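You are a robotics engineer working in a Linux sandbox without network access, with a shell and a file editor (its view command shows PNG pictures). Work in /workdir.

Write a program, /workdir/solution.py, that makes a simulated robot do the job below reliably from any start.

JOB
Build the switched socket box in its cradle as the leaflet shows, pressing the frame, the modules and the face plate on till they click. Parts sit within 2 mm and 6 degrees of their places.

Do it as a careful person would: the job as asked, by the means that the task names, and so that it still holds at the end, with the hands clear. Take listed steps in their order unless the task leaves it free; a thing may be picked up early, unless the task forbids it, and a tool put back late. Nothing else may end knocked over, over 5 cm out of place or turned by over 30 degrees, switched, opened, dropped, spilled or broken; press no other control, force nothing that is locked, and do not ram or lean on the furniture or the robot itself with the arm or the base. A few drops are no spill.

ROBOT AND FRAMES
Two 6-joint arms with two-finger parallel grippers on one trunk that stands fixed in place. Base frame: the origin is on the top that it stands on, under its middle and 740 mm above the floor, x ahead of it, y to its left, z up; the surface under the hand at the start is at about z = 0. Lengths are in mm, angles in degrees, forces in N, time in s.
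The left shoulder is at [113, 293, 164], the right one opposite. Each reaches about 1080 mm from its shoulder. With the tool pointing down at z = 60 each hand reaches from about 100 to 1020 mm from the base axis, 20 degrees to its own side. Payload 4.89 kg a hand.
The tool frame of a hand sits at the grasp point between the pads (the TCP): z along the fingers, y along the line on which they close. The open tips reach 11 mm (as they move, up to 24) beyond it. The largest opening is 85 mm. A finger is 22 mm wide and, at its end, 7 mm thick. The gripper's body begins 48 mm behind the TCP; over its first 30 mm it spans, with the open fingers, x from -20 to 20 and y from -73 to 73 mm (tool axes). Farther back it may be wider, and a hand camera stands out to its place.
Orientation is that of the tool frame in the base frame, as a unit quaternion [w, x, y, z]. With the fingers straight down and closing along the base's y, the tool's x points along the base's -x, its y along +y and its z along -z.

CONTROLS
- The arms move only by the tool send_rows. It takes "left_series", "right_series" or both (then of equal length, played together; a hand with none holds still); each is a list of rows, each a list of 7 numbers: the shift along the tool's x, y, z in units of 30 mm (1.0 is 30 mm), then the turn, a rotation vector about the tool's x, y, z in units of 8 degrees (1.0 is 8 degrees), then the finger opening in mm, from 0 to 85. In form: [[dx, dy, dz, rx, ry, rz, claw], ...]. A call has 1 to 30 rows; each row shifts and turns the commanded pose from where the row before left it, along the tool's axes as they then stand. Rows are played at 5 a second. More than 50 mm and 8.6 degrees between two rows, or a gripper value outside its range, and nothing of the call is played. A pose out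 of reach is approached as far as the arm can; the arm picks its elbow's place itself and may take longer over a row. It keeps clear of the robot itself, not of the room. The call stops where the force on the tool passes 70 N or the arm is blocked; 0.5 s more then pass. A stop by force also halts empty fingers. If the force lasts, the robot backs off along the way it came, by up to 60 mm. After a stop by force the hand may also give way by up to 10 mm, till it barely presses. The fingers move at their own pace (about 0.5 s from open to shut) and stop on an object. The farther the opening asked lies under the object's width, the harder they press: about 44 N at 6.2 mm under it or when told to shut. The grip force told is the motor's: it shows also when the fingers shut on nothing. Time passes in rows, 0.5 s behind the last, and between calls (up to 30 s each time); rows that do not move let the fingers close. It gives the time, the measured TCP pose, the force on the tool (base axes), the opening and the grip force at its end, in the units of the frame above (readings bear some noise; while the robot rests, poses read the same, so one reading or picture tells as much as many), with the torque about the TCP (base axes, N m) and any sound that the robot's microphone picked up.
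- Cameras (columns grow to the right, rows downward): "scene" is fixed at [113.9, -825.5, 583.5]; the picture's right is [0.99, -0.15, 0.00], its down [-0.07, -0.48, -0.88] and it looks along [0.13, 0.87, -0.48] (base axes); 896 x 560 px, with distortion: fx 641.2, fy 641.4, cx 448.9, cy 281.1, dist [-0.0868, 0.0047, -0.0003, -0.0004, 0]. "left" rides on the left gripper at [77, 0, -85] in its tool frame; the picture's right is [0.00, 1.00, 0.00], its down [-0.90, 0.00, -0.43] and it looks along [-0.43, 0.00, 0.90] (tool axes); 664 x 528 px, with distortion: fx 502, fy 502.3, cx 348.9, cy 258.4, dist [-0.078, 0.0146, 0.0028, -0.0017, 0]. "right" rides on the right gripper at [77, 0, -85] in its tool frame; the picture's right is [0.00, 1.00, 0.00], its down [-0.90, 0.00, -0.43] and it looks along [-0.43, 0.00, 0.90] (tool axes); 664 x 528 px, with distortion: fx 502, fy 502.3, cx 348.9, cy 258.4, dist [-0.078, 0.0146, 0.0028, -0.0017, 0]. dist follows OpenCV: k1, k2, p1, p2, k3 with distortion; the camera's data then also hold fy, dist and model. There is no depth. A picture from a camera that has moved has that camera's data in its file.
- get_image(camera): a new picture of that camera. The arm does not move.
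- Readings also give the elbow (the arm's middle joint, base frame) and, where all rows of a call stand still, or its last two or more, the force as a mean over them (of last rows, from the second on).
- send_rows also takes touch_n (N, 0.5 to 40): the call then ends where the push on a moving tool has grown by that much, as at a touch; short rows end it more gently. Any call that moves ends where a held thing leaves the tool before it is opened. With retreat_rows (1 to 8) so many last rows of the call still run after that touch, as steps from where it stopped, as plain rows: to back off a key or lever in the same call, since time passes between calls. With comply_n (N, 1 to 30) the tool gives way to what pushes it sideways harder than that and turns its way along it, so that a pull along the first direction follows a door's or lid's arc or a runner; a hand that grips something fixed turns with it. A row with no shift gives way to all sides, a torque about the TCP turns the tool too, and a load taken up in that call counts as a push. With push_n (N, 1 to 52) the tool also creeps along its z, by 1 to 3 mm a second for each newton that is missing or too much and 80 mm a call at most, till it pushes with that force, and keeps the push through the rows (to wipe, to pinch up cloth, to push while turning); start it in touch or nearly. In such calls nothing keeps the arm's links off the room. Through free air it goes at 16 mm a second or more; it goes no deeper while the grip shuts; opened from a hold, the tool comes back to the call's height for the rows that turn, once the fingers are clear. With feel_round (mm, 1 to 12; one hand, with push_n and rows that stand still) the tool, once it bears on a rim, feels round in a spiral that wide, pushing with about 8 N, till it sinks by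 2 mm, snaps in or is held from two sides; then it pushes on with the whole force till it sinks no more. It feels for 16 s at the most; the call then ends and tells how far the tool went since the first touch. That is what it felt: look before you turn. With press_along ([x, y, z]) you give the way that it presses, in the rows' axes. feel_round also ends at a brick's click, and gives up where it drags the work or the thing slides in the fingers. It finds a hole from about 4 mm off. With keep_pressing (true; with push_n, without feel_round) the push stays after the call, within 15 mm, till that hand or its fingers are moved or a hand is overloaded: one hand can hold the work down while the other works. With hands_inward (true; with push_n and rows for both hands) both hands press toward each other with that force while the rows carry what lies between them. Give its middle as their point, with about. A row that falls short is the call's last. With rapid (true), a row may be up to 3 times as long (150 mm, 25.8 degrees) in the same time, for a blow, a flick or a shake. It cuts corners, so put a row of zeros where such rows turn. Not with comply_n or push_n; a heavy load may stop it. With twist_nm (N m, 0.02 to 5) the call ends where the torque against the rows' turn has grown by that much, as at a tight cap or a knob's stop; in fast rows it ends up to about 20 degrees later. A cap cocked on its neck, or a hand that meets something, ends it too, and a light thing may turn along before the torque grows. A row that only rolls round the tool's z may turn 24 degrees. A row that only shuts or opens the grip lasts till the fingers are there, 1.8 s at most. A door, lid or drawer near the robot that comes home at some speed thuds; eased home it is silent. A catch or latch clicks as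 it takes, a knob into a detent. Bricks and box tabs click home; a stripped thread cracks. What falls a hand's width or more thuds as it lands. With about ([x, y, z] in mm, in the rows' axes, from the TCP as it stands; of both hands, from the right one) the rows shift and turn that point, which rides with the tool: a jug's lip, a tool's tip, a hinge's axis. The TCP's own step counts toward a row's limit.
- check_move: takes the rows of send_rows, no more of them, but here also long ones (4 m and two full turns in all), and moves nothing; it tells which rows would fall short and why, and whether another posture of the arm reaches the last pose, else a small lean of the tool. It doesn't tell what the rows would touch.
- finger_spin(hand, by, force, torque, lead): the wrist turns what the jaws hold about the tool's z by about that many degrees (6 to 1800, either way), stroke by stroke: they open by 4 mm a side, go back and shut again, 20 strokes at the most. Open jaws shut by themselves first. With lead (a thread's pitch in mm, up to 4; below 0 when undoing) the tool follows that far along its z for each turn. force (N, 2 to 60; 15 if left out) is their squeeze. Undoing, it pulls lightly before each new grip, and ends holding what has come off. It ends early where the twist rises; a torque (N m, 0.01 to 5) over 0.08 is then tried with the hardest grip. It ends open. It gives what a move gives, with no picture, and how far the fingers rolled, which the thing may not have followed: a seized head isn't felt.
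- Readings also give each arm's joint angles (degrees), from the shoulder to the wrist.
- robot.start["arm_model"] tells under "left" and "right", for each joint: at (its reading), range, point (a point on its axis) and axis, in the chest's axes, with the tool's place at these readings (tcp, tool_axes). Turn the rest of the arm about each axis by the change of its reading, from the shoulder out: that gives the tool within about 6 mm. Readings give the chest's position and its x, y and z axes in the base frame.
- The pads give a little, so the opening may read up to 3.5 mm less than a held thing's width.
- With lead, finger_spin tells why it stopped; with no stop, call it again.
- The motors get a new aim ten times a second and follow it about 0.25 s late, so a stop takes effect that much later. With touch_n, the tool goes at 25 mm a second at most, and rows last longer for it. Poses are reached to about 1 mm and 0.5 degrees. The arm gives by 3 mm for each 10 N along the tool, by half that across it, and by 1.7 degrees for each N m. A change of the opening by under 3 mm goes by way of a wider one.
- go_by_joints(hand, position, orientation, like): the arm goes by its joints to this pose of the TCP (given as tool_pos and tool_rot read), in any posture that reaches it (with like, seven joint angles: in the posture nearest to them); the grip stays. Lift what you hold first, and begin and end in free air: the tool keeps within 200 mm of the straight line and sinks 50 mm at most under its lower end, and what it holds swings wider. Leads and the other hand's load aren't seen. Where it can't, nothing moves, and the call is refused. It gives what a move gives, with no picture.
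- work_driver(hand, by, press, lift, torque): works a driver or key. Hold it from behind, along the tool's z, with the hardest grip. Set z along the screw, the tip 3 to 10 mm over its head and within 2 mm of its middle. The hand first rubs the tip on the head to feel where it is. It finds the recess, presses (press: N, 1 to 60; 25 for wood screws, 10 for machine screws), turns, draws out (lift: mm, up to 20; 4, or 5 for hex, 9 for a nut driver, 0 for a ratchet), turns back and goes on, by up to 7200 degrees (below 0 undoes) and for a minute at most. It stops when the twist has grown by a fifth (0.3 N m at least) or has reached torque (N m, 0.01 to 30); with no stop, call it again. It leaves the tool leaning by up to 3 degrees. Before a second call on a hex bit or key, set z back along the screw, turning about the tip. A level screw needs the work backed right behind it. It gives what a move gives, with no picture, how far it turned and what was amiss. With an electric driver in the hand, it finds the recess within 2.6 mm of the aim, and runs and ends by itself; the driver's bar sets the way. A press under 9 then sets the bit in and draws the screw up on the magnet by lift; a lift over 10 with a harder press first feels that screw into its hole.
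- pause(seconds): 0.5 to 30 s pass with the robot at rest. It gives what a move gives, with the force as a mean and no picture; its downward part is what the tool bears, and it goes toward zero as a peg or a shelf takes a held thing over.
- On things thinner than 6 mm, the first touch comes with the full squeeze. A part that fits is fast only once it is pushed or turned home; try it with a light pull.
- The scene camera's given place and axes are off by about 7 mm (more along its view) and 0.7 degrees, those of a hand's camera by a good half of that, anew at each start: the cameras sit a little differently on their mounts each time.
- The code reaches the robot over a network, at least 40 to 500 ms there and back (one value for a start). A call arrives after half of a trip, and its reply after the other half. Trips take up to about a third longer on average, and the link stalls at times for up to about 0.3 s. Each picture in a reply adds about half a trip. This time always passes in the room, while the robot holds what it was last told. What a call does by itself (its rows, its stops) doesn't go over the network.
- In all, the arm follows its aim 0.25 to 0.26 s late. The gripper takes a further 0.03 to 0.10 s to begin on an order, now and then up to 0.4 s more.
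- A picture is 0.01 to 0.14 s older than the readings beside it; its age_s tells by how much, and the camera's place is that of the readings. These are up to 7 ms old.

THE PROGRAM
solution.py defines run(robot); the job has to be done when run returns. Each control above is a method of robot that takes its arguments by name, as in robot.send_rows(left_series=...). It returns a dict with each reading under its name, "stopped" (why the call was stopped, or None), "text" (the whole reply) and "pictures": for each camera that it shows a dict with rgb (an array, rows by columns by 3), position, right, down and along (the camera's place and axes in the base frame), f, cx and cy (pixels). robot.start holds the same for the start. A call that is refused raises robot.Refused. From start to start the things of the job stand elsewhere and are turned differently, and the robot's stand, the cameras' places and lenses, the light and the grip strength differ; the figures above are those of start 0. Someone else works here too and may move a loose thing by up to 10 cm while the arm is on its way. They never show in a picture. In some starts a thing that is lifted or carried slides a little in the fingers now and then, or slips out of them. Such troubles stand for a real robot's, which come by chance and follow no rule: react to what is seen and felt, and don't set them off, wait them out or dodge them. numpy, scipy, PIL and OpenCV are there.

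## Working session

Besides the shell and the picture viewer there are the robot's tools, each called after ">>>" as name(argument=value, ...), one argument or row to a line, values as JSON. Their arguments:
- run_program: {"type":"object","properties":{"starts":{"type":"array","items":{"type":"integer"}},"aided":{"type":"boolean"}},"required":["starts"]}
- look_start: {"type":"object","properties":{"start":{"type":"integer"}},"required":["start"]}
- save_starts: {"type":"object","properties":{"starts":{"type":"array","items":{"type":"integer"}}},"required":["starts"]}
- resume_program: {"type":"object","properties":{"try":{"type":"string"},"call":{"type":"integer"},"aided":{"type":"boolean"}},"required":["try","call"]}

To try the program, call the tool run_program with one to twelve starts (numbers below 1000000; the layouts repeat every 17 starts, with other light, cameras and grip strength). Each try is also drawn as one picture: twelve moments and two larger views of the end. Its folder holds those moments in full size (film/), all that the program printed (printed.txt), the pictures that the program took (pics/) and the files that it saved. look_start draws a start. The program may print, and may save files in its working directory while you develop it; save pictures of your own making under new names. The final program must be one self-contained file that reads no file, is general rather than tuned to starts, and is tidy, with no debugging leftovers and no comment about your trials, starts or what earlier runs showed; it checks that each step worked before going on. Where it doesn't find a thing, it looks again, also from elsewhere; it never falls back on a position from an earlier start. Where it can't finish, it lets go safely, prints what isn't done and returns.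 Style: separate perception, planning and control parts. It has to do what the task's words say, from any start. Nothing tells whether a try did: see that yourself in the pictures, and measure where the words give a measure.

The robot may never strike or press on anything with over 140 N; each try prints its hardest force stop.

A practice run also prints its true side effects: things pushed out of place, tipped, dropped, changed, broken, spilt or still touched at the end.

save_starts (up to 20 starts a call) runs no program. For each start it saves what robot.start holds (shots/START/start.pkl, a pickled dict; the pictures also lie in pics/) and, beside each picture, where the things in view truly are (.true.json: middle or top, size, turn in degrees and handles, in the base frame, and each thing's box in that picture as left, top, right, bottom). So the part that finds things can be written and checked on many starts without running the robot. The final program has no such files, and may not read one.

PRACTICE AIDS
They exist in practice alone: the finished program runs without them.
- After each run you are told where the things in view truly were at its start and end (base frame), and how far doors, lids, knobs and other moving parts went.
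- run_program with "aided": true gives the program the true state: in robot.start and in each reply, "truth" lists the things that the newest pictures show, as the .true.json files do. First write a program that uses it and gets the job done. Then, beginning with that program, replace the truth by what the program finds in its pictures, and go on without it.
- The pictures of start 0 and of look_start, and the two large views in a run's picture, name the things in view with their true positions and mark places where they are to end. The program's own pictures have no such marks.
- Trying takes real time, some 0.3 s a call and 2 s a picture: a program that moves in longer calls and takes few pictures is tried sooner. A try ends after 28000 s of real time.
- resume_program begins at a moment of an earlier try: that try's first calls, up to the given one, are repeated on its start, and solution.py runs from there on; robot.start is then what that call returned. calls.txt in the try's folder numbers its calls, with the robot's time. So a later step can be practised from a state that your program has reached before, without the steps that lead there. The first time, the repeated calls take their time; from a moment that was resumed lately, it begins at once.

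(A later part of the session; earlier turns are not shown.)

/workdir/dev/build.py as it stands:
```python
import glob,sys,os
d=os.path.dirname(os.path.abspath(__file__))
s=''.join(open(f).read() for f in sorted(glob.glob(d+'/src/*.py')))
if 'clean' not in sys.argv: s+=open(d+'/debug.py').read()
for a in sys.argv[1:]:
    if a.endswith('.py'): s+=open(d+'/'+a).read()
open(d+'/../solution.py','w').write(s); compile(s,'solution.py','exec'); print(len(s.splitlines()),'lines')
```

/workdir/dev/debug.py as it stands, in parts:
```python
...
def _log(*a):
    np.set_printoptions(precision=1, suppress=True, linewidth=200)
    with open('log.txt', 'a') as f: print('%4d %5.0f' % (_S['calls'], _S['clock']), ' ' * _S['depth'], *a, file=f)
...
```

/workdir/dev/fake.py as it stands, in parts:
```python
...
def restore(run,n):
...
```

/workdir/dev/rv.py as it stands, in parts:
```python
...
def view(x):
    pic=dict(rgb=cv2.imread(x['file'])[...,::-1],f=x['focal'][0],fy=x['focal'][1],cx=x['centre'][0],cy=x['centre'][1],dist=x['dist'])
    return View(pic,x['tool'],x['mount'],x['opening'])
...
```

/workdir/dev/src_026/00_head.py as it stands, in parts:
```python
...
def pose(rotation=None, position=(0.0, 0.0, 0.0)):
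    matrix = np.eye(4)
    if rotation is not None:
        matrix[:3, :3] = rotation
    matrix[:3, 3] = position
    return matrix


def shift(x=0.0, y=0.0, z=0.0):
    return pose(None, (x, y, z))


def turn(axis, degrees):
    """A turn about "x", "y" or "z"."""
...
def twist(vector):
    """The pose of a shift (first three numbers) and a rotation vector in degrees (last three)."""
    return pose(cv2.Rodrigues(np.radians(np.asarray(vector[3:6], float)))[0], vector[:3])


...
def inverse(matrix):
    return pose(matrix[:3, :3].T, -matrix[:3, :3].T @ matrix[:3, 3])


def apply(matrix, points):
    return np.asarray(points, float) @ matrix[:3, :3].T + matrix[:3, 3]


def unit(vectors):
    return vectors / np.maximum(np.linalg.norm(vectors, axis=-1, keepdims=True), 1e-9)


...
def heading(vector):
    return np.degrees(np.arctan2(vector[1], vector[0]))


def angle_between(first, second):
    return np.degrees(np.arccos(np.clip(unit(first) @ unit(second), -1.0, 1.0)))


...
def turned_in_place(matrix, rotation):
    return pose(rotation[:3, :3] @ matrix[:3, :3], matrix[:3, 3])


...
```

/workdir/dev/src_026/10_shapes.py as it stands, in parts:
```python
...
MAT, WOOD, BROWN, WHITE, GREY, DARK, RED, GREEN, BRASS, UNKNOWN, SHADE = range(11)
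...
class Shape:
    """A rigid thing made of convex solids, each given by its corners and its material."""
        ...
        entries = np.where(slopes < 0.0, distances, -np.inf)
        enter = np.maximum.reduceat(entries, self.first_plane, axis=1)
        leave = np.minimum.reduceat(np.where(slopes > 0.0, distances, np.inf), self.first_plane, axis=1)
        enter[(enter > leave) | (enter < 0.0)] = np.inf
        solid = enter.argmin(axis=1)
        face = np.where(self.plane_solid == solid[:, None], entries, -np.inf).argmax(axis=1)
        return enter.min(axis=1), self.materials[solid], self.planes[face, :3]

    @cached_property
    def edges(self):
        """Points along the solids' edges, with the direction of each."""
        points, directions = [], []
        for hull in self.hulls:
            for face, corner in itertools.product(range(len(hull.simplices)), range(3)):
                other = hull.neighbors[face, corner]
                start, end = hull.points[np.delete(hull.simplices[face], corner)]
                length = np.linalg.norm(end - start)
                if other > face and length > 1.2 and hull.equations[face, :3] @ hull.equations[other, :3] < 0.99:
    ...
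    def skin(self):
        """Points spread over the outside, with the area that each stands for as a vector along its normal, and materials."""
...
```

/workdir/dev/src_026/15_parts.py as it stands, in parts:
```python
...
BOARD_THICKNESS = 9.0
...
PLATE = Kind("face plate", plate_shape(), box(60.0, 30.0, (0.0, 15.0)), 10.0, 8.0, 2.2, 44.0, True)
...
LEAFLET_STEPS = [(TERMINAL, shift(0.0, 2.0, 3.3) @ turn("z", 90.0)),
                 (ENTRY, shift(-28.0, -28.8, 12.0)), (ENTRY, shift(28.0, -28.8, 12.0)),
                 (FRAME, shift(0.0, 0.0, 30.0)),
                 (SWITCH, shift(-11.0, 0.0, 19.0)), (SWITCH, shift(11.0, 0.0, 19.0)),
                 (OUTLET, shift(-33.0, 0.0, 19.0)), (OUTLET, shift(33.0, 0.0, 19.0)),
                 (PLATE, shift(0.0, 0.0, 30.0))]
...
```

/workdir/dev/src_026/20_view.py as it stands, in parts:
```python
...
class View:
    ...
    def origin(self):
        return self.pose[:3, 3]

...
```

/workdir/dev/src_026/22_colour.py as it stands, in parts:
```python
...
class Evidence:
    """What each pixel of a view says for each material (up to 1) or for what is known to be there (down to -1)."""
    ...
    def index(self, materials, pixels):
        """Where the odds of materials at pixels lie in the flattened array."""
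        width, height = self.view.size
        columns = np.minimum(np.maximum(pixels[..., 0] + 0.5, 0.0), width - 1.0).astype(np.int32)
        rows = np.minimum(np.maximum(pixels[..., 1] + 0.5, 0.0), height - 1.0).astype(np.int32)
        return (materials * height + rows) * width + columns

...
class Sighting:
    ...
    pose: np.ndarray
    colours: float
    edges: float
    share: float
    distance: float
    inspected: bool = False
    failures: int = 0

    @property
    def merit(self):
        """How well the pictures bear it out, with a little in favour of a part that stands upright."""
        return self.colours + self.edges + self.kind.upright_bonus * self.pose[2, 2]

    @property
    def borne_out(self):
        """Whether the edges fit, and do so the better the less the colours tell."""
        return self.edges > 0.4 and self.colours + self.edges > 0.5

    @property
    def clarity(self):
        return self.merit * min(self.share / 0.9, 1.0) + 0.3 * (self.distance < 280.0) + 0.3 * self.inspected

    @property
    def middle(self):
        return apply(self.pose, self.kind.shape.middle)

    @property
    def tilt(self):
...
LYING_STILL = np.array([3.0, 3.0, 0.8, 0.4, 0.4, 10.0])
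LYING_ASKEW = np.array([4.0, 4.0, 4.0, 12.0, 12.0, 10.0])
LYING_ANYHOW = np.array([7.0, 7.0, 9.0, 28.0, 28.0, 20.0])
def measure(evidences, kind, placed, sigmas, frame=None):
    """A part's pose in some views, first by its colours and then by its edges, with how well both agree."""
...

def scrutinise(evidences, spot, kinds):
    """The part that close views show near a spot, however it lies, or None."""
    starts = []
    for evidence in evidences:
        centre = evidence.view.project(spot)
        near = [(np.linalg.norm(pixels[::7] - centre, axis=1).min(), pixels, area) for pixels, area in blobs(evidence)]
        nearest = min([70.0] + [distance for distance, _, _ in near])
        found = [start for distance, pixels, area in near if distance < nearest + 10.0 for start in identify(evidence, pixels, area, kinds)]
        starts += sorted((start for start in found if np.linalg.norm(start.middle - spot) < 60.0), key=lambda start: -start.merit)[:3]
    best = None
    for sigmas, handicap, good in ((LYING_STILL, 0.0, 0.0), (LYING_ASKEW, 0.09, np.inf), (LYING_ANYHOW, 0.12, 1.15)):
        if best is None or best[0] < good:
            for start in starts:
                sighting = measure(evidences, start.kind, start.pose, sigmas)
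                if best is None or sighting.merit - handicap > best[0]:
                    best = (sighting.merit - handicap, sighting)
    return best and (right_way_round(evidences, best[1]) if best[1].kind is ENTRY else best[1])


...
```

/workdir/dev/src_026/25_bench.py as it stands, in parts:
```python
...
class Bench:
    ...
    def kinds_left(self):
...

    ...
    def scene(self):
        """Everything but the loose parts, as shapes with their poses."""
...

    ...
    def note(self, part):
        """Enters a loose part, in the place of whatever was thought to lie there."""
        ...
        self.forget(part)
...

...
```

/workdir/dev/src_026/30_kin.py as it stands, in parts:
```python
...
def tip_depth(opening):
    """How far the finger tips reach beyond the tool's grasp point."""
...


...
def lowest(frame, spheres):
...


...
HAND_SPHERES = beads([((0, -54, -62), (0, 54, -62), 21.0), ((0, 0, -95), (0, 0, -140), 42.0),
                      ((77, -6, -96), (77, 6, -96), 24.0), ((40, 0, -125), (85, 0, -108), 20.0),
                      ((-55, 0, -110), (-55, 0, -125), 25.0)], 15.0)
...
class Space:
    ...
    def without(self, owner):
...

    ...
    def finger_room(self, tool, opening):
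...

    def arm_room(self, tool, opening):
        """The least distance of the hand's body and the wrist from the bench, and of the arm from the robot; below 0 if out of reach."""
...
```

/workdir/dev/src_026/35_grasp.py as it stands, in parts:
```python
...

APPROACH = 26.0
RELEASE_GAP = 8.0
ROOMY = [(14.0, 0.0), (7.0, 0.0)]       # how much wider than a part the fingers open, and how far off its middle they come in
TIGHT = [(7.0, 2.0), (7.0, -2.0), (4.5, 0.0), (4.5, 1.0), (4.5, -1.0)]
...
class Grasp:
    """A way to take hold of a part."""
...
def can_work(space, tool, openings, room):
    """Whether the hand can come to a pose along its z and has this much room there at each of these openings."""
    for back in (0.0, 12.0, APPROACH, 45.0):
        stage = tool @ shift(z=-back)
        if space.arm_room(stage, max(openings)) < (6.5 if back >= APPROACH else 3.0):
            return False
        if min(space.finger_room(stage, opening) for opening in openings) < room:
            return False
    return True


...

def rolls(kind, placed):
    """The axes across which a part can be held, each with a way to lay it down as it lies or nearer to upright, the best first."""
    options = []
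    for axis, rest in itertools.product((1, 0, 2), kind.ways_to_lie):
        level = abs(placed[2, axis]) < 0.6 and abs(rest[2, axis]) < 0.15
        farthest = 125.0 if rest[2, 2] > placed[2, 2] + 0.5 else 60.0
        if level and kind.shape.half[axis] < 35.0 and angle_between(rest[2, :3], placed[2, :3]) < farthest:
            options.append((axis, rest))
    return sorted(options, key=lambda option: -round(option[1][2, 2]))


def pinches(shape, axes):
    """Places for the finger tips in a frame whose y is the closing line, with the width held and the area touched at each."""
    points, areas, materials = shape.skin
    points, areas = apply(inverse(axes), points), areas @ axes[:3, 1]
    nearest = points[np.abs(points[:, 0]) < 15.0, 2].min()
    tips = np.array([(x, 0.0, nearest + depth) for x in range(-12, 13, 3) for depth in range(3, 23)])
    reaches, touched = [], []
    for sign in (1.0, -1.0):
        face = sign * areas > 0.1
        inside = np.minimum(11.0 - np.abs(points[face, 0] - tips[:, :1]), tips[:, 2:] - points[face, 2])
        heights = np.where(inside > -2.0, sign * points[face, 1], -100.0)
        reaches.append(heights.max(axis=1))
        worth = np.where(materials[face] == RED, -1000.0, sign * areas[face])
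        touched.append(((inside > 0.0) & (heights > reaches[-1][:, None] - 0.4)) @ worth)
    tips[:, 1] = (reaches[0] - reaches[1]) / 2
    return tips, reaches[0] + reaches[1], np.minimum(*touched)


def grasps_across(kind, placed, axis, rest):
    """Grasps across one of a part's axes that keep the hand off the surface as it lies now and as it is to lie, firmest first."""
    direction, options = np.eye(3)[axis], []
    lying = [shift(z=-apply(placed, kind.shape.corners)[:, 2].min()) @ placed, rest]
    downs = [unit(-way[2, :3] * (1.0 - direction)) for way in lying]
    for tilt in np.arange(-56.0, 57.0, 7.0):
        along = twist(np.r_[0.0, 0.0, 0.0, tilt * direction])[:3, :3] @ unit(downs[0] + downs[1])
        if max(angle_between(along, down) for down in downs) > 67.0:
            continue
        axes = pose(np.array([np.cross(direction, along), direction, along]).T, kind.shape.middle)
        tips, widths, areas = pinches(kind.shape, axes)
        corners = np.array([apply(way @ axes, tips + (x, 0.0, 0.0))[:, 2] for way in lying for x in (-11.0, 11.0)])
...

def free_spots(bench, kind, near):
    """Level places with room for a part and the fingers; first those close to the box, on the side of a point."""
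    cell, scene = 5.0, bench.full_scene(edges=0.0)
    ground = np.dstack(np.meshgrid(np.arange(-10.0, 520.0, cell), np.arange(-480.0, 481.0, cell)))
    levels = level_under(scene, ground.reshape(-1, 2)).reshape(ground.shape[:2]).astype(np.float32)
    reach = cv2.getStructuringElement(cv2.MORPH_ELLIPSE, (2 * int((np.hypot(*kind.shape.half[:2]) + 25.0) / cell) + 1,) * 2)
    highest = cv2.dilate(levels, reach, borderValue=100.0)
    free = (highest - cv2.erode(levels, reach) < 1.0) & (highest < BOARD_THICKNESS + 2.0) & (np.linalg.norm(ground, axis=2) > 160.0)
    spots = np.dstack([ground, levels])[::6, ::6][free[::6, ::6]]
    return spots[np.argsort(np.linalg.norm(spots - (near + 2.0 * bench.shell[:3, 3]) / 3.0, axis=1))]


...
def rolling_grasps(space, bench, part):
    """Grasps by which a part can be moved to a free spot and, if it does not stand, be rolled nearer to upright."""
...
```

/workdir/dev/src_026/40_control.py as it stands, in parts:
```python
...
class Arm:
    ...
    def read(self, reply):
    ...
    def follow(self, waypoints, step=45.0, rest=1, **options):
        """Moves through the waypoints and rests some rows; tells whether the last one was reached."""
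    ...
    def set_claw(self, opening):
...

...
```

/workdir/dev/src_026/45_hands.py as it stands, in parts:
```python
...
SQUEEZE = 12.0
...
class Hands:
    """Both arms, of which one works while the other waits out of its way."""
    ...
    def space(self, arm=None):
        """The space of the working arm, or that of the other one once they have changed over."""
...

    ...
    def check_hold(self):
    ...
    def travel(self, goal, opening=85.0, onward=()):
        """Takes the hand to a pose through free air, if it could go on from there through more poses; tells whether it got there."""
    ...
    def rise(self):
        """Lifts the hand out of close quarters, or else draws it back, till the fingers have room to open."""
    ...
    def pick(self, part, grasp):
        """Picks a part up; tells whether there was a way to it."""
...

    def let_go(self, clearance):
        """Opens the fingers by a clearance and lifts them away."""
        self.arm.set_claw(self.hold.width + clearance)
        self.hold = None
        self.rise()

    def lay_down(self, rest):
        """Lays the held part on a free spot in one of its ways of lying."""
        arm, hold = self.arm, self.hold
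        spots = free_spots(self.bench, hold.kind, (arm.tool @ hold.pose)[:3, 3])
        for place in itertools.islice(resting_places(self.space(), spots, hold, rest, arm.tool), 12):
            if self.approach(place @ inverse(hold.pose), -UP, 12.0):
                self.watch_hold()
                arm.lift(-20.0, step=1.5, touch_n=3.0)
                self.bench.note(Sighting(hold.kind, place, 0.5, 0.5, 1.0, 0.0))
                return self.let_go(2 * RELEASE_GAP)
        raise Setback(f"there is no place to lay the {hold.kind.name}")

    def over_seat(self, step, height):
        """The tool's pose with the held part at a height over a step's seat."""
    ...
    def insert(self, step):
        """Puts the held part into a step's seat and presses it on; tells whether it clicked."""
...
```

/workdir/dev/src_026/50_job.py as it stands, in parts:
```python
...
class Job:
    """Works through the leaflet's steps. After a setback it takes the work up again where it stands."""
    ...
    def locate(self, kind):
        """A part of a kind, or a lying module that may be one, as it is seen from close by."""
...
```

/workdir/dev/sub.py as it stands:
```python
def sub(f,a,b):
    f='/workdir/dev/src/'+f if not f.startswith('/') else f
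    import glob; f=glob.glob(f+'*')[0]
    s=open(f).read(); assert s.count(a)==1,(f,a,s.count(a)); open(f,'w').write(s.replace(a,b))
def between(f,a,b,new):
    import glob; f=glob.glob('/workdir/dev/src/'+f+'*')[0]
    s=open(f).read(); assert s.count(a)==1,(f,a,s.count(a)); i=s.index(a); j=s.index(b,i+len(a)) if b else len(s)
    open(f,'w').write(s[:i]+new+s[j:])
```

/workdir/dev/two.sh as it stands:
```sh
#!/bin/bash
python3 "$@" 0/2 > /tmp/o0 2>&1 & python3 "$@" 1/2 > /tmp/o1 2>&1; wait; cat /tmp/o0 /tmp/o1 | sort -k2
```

```bash
cd /workdir/dev; python3 - <<'EOF'
from sub import *
sub('15','''    @cached_property
    def rests(self):''','''    @property
    def long(self):
        """Whether it is a flat part that the fingers cannot span from end to end."""
        return self.shape.half[0] > 35.0

    def propped(self, axis, degrees):
        """The pose in which the part stands on an edge, turned about one of its axes, with its middle over the origin."""
        turned = turn(axis, degrees) @ shift(*-self.shape.middle)
        return shift(z=-apply(turned, self.shape.corners)[:, 2].min()) @ turned

    @cached_property
    def rests(self):''')
sub('22','''def scrutinise(evidences, spot, kinds):''','''def leanings(sighting):
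    """The poses in which a long part that seems to lie flat may in truth lean on one of its long edges."""
    level = shift(*sighting.middle[:2], BOARD_THICKNESS / 2) @ turn("z", heading(sighting.pose[:3, 0]))
    return [level @ sighting.kind.propped("x", tilt) for tilt in (50.0, -50.0, 130.0, -130.0) if sighting.kind.long]


def scrutinise(evidences, spot, kinds):''')
sub('22','''    for sigmas, handicap, good in ((LYING_STILL, 0.0, 0.0), (LYING_ASKEW, 0.09, np.inf), (LYING_ANYHOW, 0.12, 1.15)):
        if best is None or best[0] < good:
            for start in starts:
                sighting = measure(evidences, start.kind, start.pose, sigmas)
''','''    as_found = [(start.kind, start.pose) for start in starts]
    leaning = [(start.kind, placed) for start in starts[:1] for placed in leanings(start)]
    for tries, sigmas, handicap, good in ((as_found, LYING_STILL, 0.0, 0.0), (as_found, LYING_ASKEW, 0.09, np.inf),
                                          (as_found, LYING_ANYHOW, 0.12, 1.15), (leaning, LYING_ANYHOW, 0.12, 1.35)):
        if best is None or best[0] < good:
            for kind, placed in tries:
                sighting = measure(evidences, kind, placed, sigmas)
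''')
between('35','def rolls(kind, placed):','def free_spots','''def rolls(kind, placed):
    """The axes across which a part can be held, each with a way to lay it down as it lies or nearer to upright, the best first.

    A long part that lies face down is turned past the vertical and stood on its end, from where it tips over face up.
    """
    tipped = [kind.propped("y", tilt) for tilt in (65.0, -65.0) if kind.long and placed[2, 2] < -0.9]
    options = []
    for axis, rest in itertools.product((1, 0, 2), kind.ways_to_lie + tipped):
        level = abs(placed[2, axis]) < 0.6 and abs(rest[2, axis]) < 0.15
        farthest = 125.0 if rest[2, 2] > placed[2, 2] + 0.5 else 60.0
        if level and angle_between(rest[2, :3], placed[2, :3]) < farthest:
            options.append((axis, rest))
    return sorted(options, key=lambda option: -round(option[1][2, 2]))


def handles(kind, axis):
    """What the fingers can span along an axis, as middles and half widths: the whole part, or the rail at either end."""
    shape = kind.shape
    if kind.long and axis == 0:
        return [(shape.middle + (sign * (shape.half[0] - 7.5), 0.0, 0.0), 8.0) for sign in (1.0, -1.0)]
    return [(shape.middle, shape.half[axis])]


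def pinches(shape, axes, half):
    """Places for the finger tips on a handle whose frame's y is the closing line, with the width held and the area touched."""
    points, areas, materials = shape.skin
    points, areas = apply(inverse(axes), points), areas @ axes[:3, 1]
    nearest = points[np.abs(points[:, 0]) < 15.0, 2].min()
    tips = np.array([(x, 0.0, nearest + depth) for x in range(-12, 13, 3) for depth in range(3, 23)])
    beside = np.abs(points[:, 1]) - half
    reaches, touched = [], []
    for sign in (1.0, -1.0):
        face = np.where(beside < 1.0, sign * areas > 0.1, beside < 18.0)
        inside = np.minimum(11.0 - np.abs(points[face, 0] - tips[:, :1]), tips[:, 2:] - points[face, 2])
        heights = np.where(inside > -2.0, sign * points[face, 1], -100.0)
        reaches.append(heights.max(axis=1))
        worth = np.where((materials[face] == RED) | (beside[face] >= 1.0), -1000.0, sign * areas[face])
        touched.append(((inside > 0.0) & (heights > reaches[-1][:, None] - 0.4)) @ worth)
    tips[:, 1] = (reaches[0] - reaches[1]) / 2
    return tips, reaches[0] + reaches[1], np.minimum(*touched)


def grasps_across(kind, placed, axis, rest):
    """Grasps across one of a part's axes that keep the hand off the surface as it lies now and as it is to lie, firmest first."""
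    direction, options = np.eye(3)[axis], []
    lying = [shift(z=-apply(placed, kind.shape.corners)[:, 2].min()) @ placed, rest]
    downs = [unit(-way[2, :3] * (1.0 - direction)) for way in lying]
    for tilt, (middle, half) in itertools.product(np.arange(-56.0, 57.0, 7.0), handles(kind, axis)):
        along = twist(np.r_[0.0, 0.0, 0.0, tilt * direction])[:3, :3] @ unit(downs[0] + downs[1])
        if max(angle_between(along, down) for down in downs) > 67.0:
            continue
        axes = pose(np.array([np.cross(direction, along), direction, along]).T, middle)
        tips, widths, areas = pinches(kind.shape, axes, half)
        corners = np.array([apply(way @ axes, tips + (x, 0.0, 0.0))[:, 2] for way in lying for x in (-11.0, 11.0)])
        usable = (areas > 10.0) & (corners.min(axis=0) > 1.3)
        for slide in np.unique(tips[:, 0]):
            for i, flip in itertools.product(np.flatnonzero(usable & (tips[:, 0] == slide))[::-4], (0.0, 180.0)):
                tool = axes @ shift(*tips[i]) @ turn("z", flip) @ shift(z=-tip_depth(widths[i]))
                if min(lowest(way @ tool, HAND_SPHERES) for way in lying) > 6.0:
                    merit = 50.0 * np.log(min(areas[i], 200.0)) - abs(tilt) - abs(slide)
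                    options.append((merit, Grasp(tool, round(widths[i], 1), rest=rest)))
    return [grasp for _, grasp in sorted(options, key=lambda option: -option[0])]


''')
sub('45','''    def let_go(self, clearance):
        """Opens the fingers by a clearance and lifts them away."""
        self.arm.set_claw(self.hold.width + clearance)
        self.hold = None
        self.rise()''','''    def let_go(self, clearance, back=0.0):
        """Opens the fingers by a clearance, draws them back some way and lifts them away."""
        self.arm.set_claw(self.hold.width + clearance)
        self.hold = None
        if back:
            self.arm.follow([self.arm.aim @ shift(z=-back)], step=10.0)
        self.rise()''')
sub('45','return self.let_go(2 * RELEASE_GAP)','return self.let_go(2 * RELEASE_GAP, WAY_IN)')
sub('35','APPROACH = 26.0\n','APPROACH = 26.0\nWAY_IN = 45.0\n')
sub('35','(0.0, 12.0, APPROACH, 45.0)','(0.0, 12.0, APPROACH, WAY_IN)')
EOF
python3 build.py; cat > t9.py <<'EOF'
from fake import *
k,n=map(int,sys.argv[-1].split('/'))
cs=[(229,471,474),(229,492,495),(229,588,591),(233,479,482),(233,485,488),(233,509,512),(223,520,523),(223,541,544)]
for s,i,jn in cs[k::n]:
    r,j,R=restore('024_start%d'%s,jn); b=j.bench; h=j.hands; vs=[view(R[i]),view(R[jn])]; step=len(b.done); K=LEAFLET_STEPS[step][0]
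    t=[t for x in R.values() if x['n']<=jn+30 for t in x['truth'] if NAME.get(t['name']) is K and x['n']>=i-8][0]; b.loose=[]
    t0=time.time()
    p=scrutinise([Evidence(v,b.scene()) for v in vs],np.array(t['centre']),b.kinds_left()); b.note(p); out=['%.0fs'%(time.time()-t0)]
    for arm in (h.arm,h.other):
        t0=time.time(); sp=h.space(arm)
        g=list(itertools.islice(rolling_grasps(sp,b,p),3))
        out.append('roll %d %.0fs'%(len(g),time.time()-t0))
        for x in g[:1]: out.append('w%.1f g%.0f %s z%s rest%s'%(x.width,x.gape,x.pose[:3,3].round(),(p.pose@x.pose)[:3,2].round(2),x.rest[2,:3].round(1)))
    print('x',s,i,p.kind.name,apply(inverse(b.shell),p.middle).round(),(p.middle-t['centre']).round(),'t%.0f/%.0f c%.2f e%.2f'%(p.tilt,t['tilt'],p.colours,p.edges),*out,flush=True)
EOF
./two.sh t9.py
```

```text
2369 lines
                                                                                            ~~~~~~^^^
                                                                           ~~~~~~~~~~^^^^^^^^^^^^^
                        ^^^^^^^^^
                    ~~~^^^^^^^^^^^^^^^^^^^^^^^^^^^^^^^^^^^^^^^^^^^^^^^^^^^^^^^^^^^^^^^^^^^^^^^^^^^^
                 ~~~~~~^^^^^^^^^^^^^^^^^^^^^^^^^^^^^^^^^^^^^^^^^^^^^^^^^^^^^^^^
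  File "/workdir/dev/src/25_bench.py", line 34, in <genexpr>
  File "/workdir/dev/src/25_bench.py", line 34, in same_place
  File "/workdir/dev/src/25_bench.py", line 88, in <genexpr>
  File "/workdir/dev/src/25_bench.py", line 88, in note
  File "/workdir/dev/t9.py", line 8, in <module>
AttributeError: 'NoneType' object has no attribute 'kind'
Traceback (most recent call last):
x 223 520 face plate [12. 86.  8.] [ 0.  0. -0.] t180/180 c0.74 e0.71 4s roll 3 2s w60.0 g67 [-35.   0.  -8.] z[ 0.09  0.84 -0.54] rest[-0.9  0.   0.4] roll 3 2s w60.0 g67 [-36.   0.  -7.] z[ 0.08  0.77 -0.64] rest[-0.9  0.   0.4]
x 229 471 face plate [-11. -51.  26.] [-0.  0.  1.] t48/48 c0.58 e0.82 5s roll 0 2s roll 0 1s
x 229 588 face plate [-11. -51.  27.] [-0.  0.  1.] t48/48 c0.59 e0.81 7s roll 0 1s roll 0 0s
x 233 485 face plate [-10. -41.  27.] [-0.  1. -1.] t53/53 c0.61 e0.68 7s roll 0 1s roll 0 1s
    part.failures = max(other.failures for other in self.loose + [part] if same_place(other, part))
    part.failures = max(other.failures for other in self.loose + [part] if same_place(other, part))
    small, big = sorted(part.kind.shape.half.max() for part in (first, second))
    small, big = sorted(part.kind.shape.half.max() for part in (first, second))
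    p=scrutinise([Evidence(v,b.scene()) for v in vs],np.array(t['centre']),b.kinds_left()); b.note(p); out=['%.0fs'%(time.time()-t0)]
```

```bash
cd /workdir/dev; cat > /tmp/t.py <<'EOF'
import sys; sys.path.insert(0,'/workdir/dev')
from fake import *
for s,i,jn in [(229,471,474),(233,485,488)]:
    r,j,R=restore('024_start%d'%s,jn); b=j.bench; h=j.hands; vs=[view(R[i]),view(R[jn])]; step=len(b.done); K=LEAFLET_STEPS[step][0]
    t=[t for x in R.values() if x['n']<=jn+30 for t in x['truth'] if NAME.get(t['name']) is K and x['n']>=i-8][0]; b.loose=[]
    p=scrutinise([Evidence(v,b.scene()) for v in vs],np.array(t['centre']),b.kinds_left()); b.note(p)
    print(p.pose.round(2), b.shell[:3,3])
    for axis,rest in rolls(K,p.pose):
        gs=grasps_across(K,p.pose,axis,rest); print(axis,rest[2,:3],len(gs))
        for arm in (h.arm,h.other):
            sp=h.space(arm).without(p)
            rows=[(round(sp.finger_room(p.pose@g.pose,g.width+7),1),round(sp.arm_room(p.pose@g.pose,g.width+7),1),g.width,g.pose[:3,3].round(),(p.pose@g.pose)[:3,2].round(2)) for g in gs]
            for x in sorted(rows,key=lambda x:-min(x[0],x[1]))[:3]: print('  ',arm.side,*x)
r,j,R=restore('024_start229',495); b=j.bench
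print([t['centre'] for x in R.values() if x['n']<=525 for t in x['truth'] if NAME.get(t['name']) is PLATE and x['n']>=484][:3], len(b.done))
EOF
python3 /tmp/t.py
```

```text
[[  0.38  -0.58  -0.72 240.22]
 [  0.91   0.35   0.19 -14.28]
 [  0.14  -0.73   0.67  30.67]
 [  0.     0.     0.     1.  ]] [285.72 -24.39   9.18]
0 [0. 0. 1.] 0
[[  0.03  -0.61  -0.79 200.91]
 [  1.     0.02   0.02 -65.17]
 [  0.    -0.79   0.61  31.35]
 [  0.     0.     0.     1.  ]] [235.83 -74.45   8.86]
0 [0. 0. 1.] 0
[[235.0, -13.0, 35.0], [235.0, -13.0, 35.0], [235.0, -13.0, 35.0]] 8
```

```bash
cd /workdir/dev; sed -n 80,121p src/10_shapes.py
```

```text
    @cached_property
    def skin(self):
        """Points spread over the outside, with the area that each stands for as a vector along its normal, and materials."""
        counts = np.ceil(2 * self.half / self.spacing).astype(int)
        steps = 2 * self.half / counts
        points, areas, materials = [], [], []
        for axis, sign in itertools.product(range(3), (-1.0, 1.0)):
            outward = sign * np.eye(3)[axis]
            spans = [[self.middle[i] + sign * (self.half[i] + 1.0)] if i == axis else
                     self.low[i] + (np.arange(counts[i]) + 0.5) * steps[i] for i in range(3)]
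            origins = np.array(list(itertools.product(*spans)))
            distances, found, _ = self.cast(origins, np.tile(-outward, (len(origins), 1)))
            hit = np.isfinite(distances)
            points.append(origins[hit] - distances[hit, None] * outward)
            areas.append(np.tile(outward * steps.prod() / steps[axis], (hit.sum(), 1)))
            materials.append(found[hit])
        order = np.random.default_rng(0).permutation(sum(map(len, points)))
        return np.vstack(points)[order], np.vstack(areas)[order], np.concatenate(materials)[order]

    def sample(self, count):
        """At most so many points of the skin, which together stand for all of it."""
        points, areas, materials = self.skin
        return points[:count], areas[:count] * max(len(points) / count, 1.0), materials[:count]


def cast(scene, origin, rays):
    """Where rays first meet a scene, a list of (shape, pose): distance, material, normal and place in the list."""
    distances, materials = np.full(len(rays), np.inf), np.full(len(rays), MAT)
    normals, owners = np.tile(UP, (len(rays), 1)), np.full(len(rays), -1)
    for owner, (shape, placed) in enumerate(scene):
        start, local = apply(inverse(placed), origin), rays @ placed[:3, :3] + 1e-9
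        lows, highs = (shape.low - start) / local, (shape.high - start) / local
        enter, leave = np.minimum(lows, highs).max(axis=1), np.maximum(lows, highs).min(axis=1)
        near = np.flatnonzero((enter <= leave) & (leave > 0.0) & (enter < distances))
        if len(near):
            distance, material, normal = shape.cast(start, local[near])
            first = distance < distances[near]
            hit = near[first]
            distances[hit], materials[hit], owners[hit] = distance[first], material[first], owner
            normals[hit] = normal[first] @ placed[:3, :3].T
    return distances, materials, normals, owners
```

```bash
cd /workdir/dev; python3 - <<'EOF'
from sub import *
old=open('src_026/35_grasp.py').read(); i=old.index('def pinches('); k=old.index('def grasps_across(')
between('35','def handles(kind, axis):','def free_spots',old[i:k]+'''def grasps_across(kind, placed, axis, rest):
    """Grasps across one of a part's axes that keep the hand off the surface as it lies now and as it is to lie, firmest first."""
    direction, options = np.eye(3)[axis], []
    lying = [shift(z=-apply(placed, kind.shape.corners)[:, 2].min()) @ placed, rest]
    downs = [unit(-way[2, :3] * (1.0 - direction)) for way in lying]
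    handles = kind.end_rails if kind.long and axis == 0 else [kind.shape]
    for tilt, handle in itertools.product(np.arange(-56.0, 57.0, 7.0), handles):
        along = twist(np.r_[0.0, 0.0, 0.0, tilt * direction])[:3, :3] @ unit(downs[0] + downs[1])
        if max(angle_between(along, down) for down in downs) > 67.0:
            continue
        axes = pose(np.array([np.cross(direction, along), direction, along]).T, handle.middle)
        tips, widths, areas = pinches(handle, axes)
        corners = np.array([apply(way @ axes, tips + (x, 0.0, 0.0))[:, 2] for way in lying for x in (-11.0, 11.0)])
        usable = (areas > 10.0) & (corners.min(axis=0) > 1.3)
        if handle is not kind.shape:
            usable &= reach_through(kind.shape, axes, tips)
        for slide in np.unique(tips[:, 0]):
            for i, flip in itertools.product(np.flatnonzero(usable & (tips[:, 0] == slide))[::-4], (0.0, 180.0)):
                tool = axes @ shift(*tips[i]) @ turn("z", flip) @ shift(z=-tip_depth(widths[i]))
                if min(lowest(way @ tool, HAND_SPHERES) for way in lying) > 6.0:
                    merit = 50.0 * np.log(min(areas[i], 200.0)) - abs(tilt) - abs(slide)
                    options.append((merit, Grasp(tool, round(widths[i], 1), rest=rest)))
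    return [grasp for _, grasp in sorted(options, key=lambda option: -option[0])]


''')
sub('35','def grasps_across(kind','''def reach_through(shape, axes, tips):
    """For each place of the finger tips on an end rail, whether the inner finger gets there through the part's window."""
    points = apply(inverse(axes), shape.skin[0])
    points = points[np.abs(np.abs(points[:, 1]) - 18.0) < 8.0]
    return np.minimum(11.0 - np.abs(points[:, 0] - tips[:, :1]), tips[:, 2:] - points[:, 2]).max(axis=1) < -3.0


def grasps_across(kind''')
sub('15','''    def propped(self''','''    @cached_property
    def end_rails(self):
        return [Shape([solid for solid in self.shape.solids if (sign * solid[0][:, 0]).min() > 35.0], 1.5) for sign in (1.0, -1.0)]

    def propped(self''')
EOF
python3 build.py; python3 /tmp/t.py; python3 rv.py 024_start229 492 495
```

```text
2374 lines
[[  0.38  -0.58  -0.72 240.22]
 [  0.91   0.35   0.19 -14.28]
 [  0.14  -0.73   0.67  30.67]
 [  0.     0.     0.     1.  ]] [285.72 -24.39   9.18]
0 [0. 0. 1.] 446
   right 29.0 29.0 15.4 [-52. -14.  36.] [ 0.21  0.06 -0.98]
   right 29.0 40.0 15.4 [-52. -14.  36.] [ 0.21  0.06 -0.98]
   right 28.1 40.0 15.4 [-52. -18.  34.] [ 0.1   0.11 -0.99]
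   left 29.0 29.0 15.4 [-52. -14.  36.] [ 0.21  0.06 -0.98]
   left 29.0 40.0 15.4 [-52. -14.  36.] [ 0.21  0.06 -0.98]
   left 28.1 40.0 15.4 [-52. -18.  34.] [ 0.1   0.11 -0.99]
[[  0.03  -0.61  -0.79 200.91]
 [  1.     0.02   0.02 -65.17]
 [  0.    -0.79   0.61  31.35]
 [  0.     0.     0.     1.  ]] [235.83 -74.45   8.86]
0 [0. 0. 1.] 384
   left 11.5 26.2 15.4 [-52.  -4.  36.] [ 0.33 -0.01 -0.94]
   left 11.5 26.2 15.4 [-52.  -4.  36.] [ 0.33 -0.01 -0.94]
   left 10.9 22.7 15.4 [52. -6. 33.] [ 0.21 -0.   -0.98]
   right 13.1 40.0 15.4 [-52.   2.  38.] [ 0.55 -0.01 -0.84]
   right 13.1 40.0 15.4 [-52.   2.  38.] [ 0.55 -0.01 -0.84]
   right 11.6 26.8 15.4 [-52.   7.  36.] [ 0.88 -0.02 -0.48]
[[235.0, -13.0, 35.0], [235.0, -13.0, 35.0], [235.0, -13.0, 35.0]] 8
```

View /tmp/a.png

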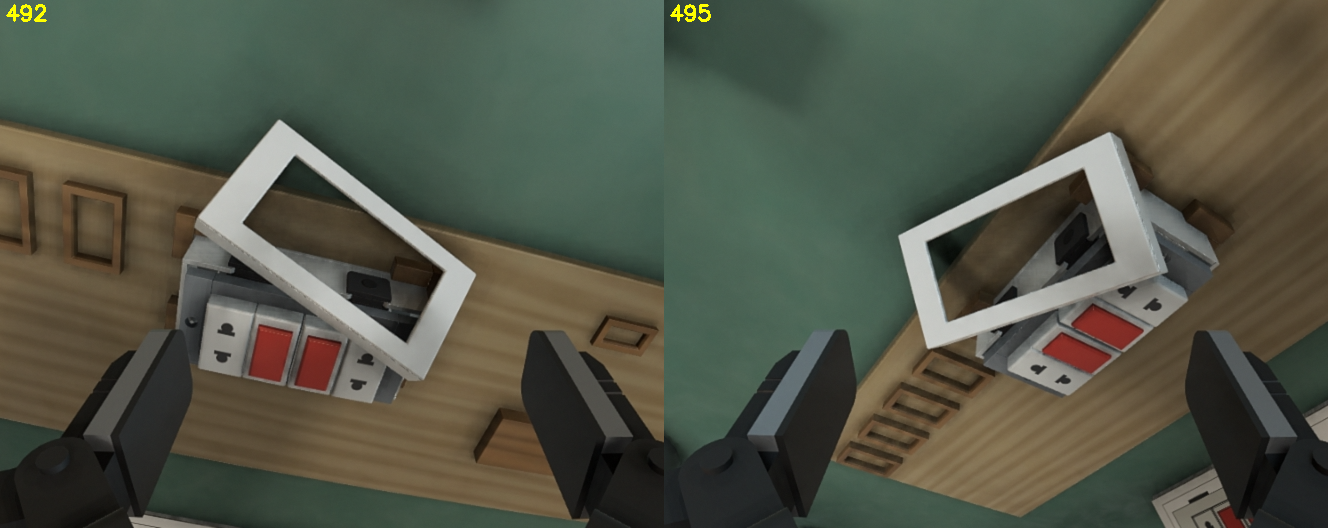

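```bash
cd /workdir/dev; cat > xflat.py <<'EOF'


# ---- practice experiment: turns the flat parts face down and lets them go over the box's edge to exercise the recovery
_ins, _dropped, _fetch, _flipped, _rolls = Hands.insert, [], Job.fetch, set(), rolls
SETBACKS_PER_STEP = 9
def _fetch2(self, step):
    global rolls
    kind = LEAFLET_STEPS[step][0]
    if step in (3, 8) and step not in _flipped:
        part = self.locate(kind)
        _flipped.add(step)
        rolls = lambda k, placed: [(1, k.propped('y', t)) for t in (115.0, -115.0)] if placed[2, 2] > 0.9 else _rolls(k, placed)
        try:
            grasp = self.pick(part, lambda arm: rolling_grasps(self.hands.space(arm), self.bench, part))
            _log('FLIP', step, grasp is not None)
            if grasp is not None: self.hands.lay_down(grasp.rest)
        finally: rolls = _rolls
    return _fetch(self, step)
Job.fetch = _fetch2
def _insert(self, step):
    rng = np.random.default_rng(int(abs(self.bench.shell[0, 3]) * 1000) + step + 10 * len(_dropped))
    if step in (3, 8) and _dropped.count(step) < (1 if step == 3 else 2):
        _dropped.append(step)
        kind = LEAFLET_STEPS[step][0]
        for _ in range(10):
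            off = np.r_[rng.choice([-1, 1]) * rng.uniform(*((27, 40) if step == 3 else (15, 32))), rng.uniform(-25, 25), kind.lead_in + rng.uniform(14, 30)]
            goal = shift(*off) @ turned_in_place(self.over_seat(step, 0.0), turn('z', rng.uniform(-20, 20)))
            if self.travel(goal): break
        _log('DROP', step, off)
        self.arm.set_claw(self.hold.width + 14); self.arm.set_claw(self.hold.width - SQUEEZE)
        self.check_hold()
    return _ins(self, step)
Hands.insert = _insert
EOF
python3 build.py xflat.py; ./two.sh t9.py 2>&1 | grep "^x"
```

```text
2407 lines
x 223 520 face plate [12. 86.  8.] [ 0.  0. -0.] t180/180 c0.74 e0.71 3s roll 3 1s w60.0 g67 [-35.   0.  -8.] z[ 0.09  0.84 -0.54] rest[-0.9  0.   0.4] roll 3 1s w60.0 g67 [-36.   0.  -7.] z[ 0.08  0.77 -0.64] rest[-0.9  0.   0.4]
x 229 471 face plate [-11. -51.  26.] [-0.  0.  1.] t48/48 c0.58 e0.82 4s roll 3 1s w15.4 g29 [ 52. -11.  32.] z[ 0.42 -0.04 -0.91] rest[0. 0. 1.] roll 3 1s w15.4 g29 [ 52. -11.  32.] z[ 0.42 -0.04 -0.91] rest[0. 0. 1.]
x 229 588 face plate [-11. -51.  27.] [-0.  0.  1.] t48/48 c0.59 e0.81 6s roll 3 1s w15.4 g29 [ 52. -11.  32.] z[ 0.42 -0.04 -0.91] rest[0. 0. 1.] roll 3 1s w15.4 g29 [ 52. -11.  32.] z[ 0.42 -0.04 -0.91] rest[0. 0. 1.]
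x 233 485 face plate [-10. -41.  27.] [-0.  1. -1.] t53/53 c0.61 e0.68 5s roll 3 2s w15.4 g29 [ 52. -10.  28.] z[ 0.33 -0.01 -0.94] rest[0. 0. 1.] roll 3 2s w15.4 g29 [-52.  -7.  28.] z[ 0.44 -0.01 -0.9 ] rest[0. 0. 1.]
```

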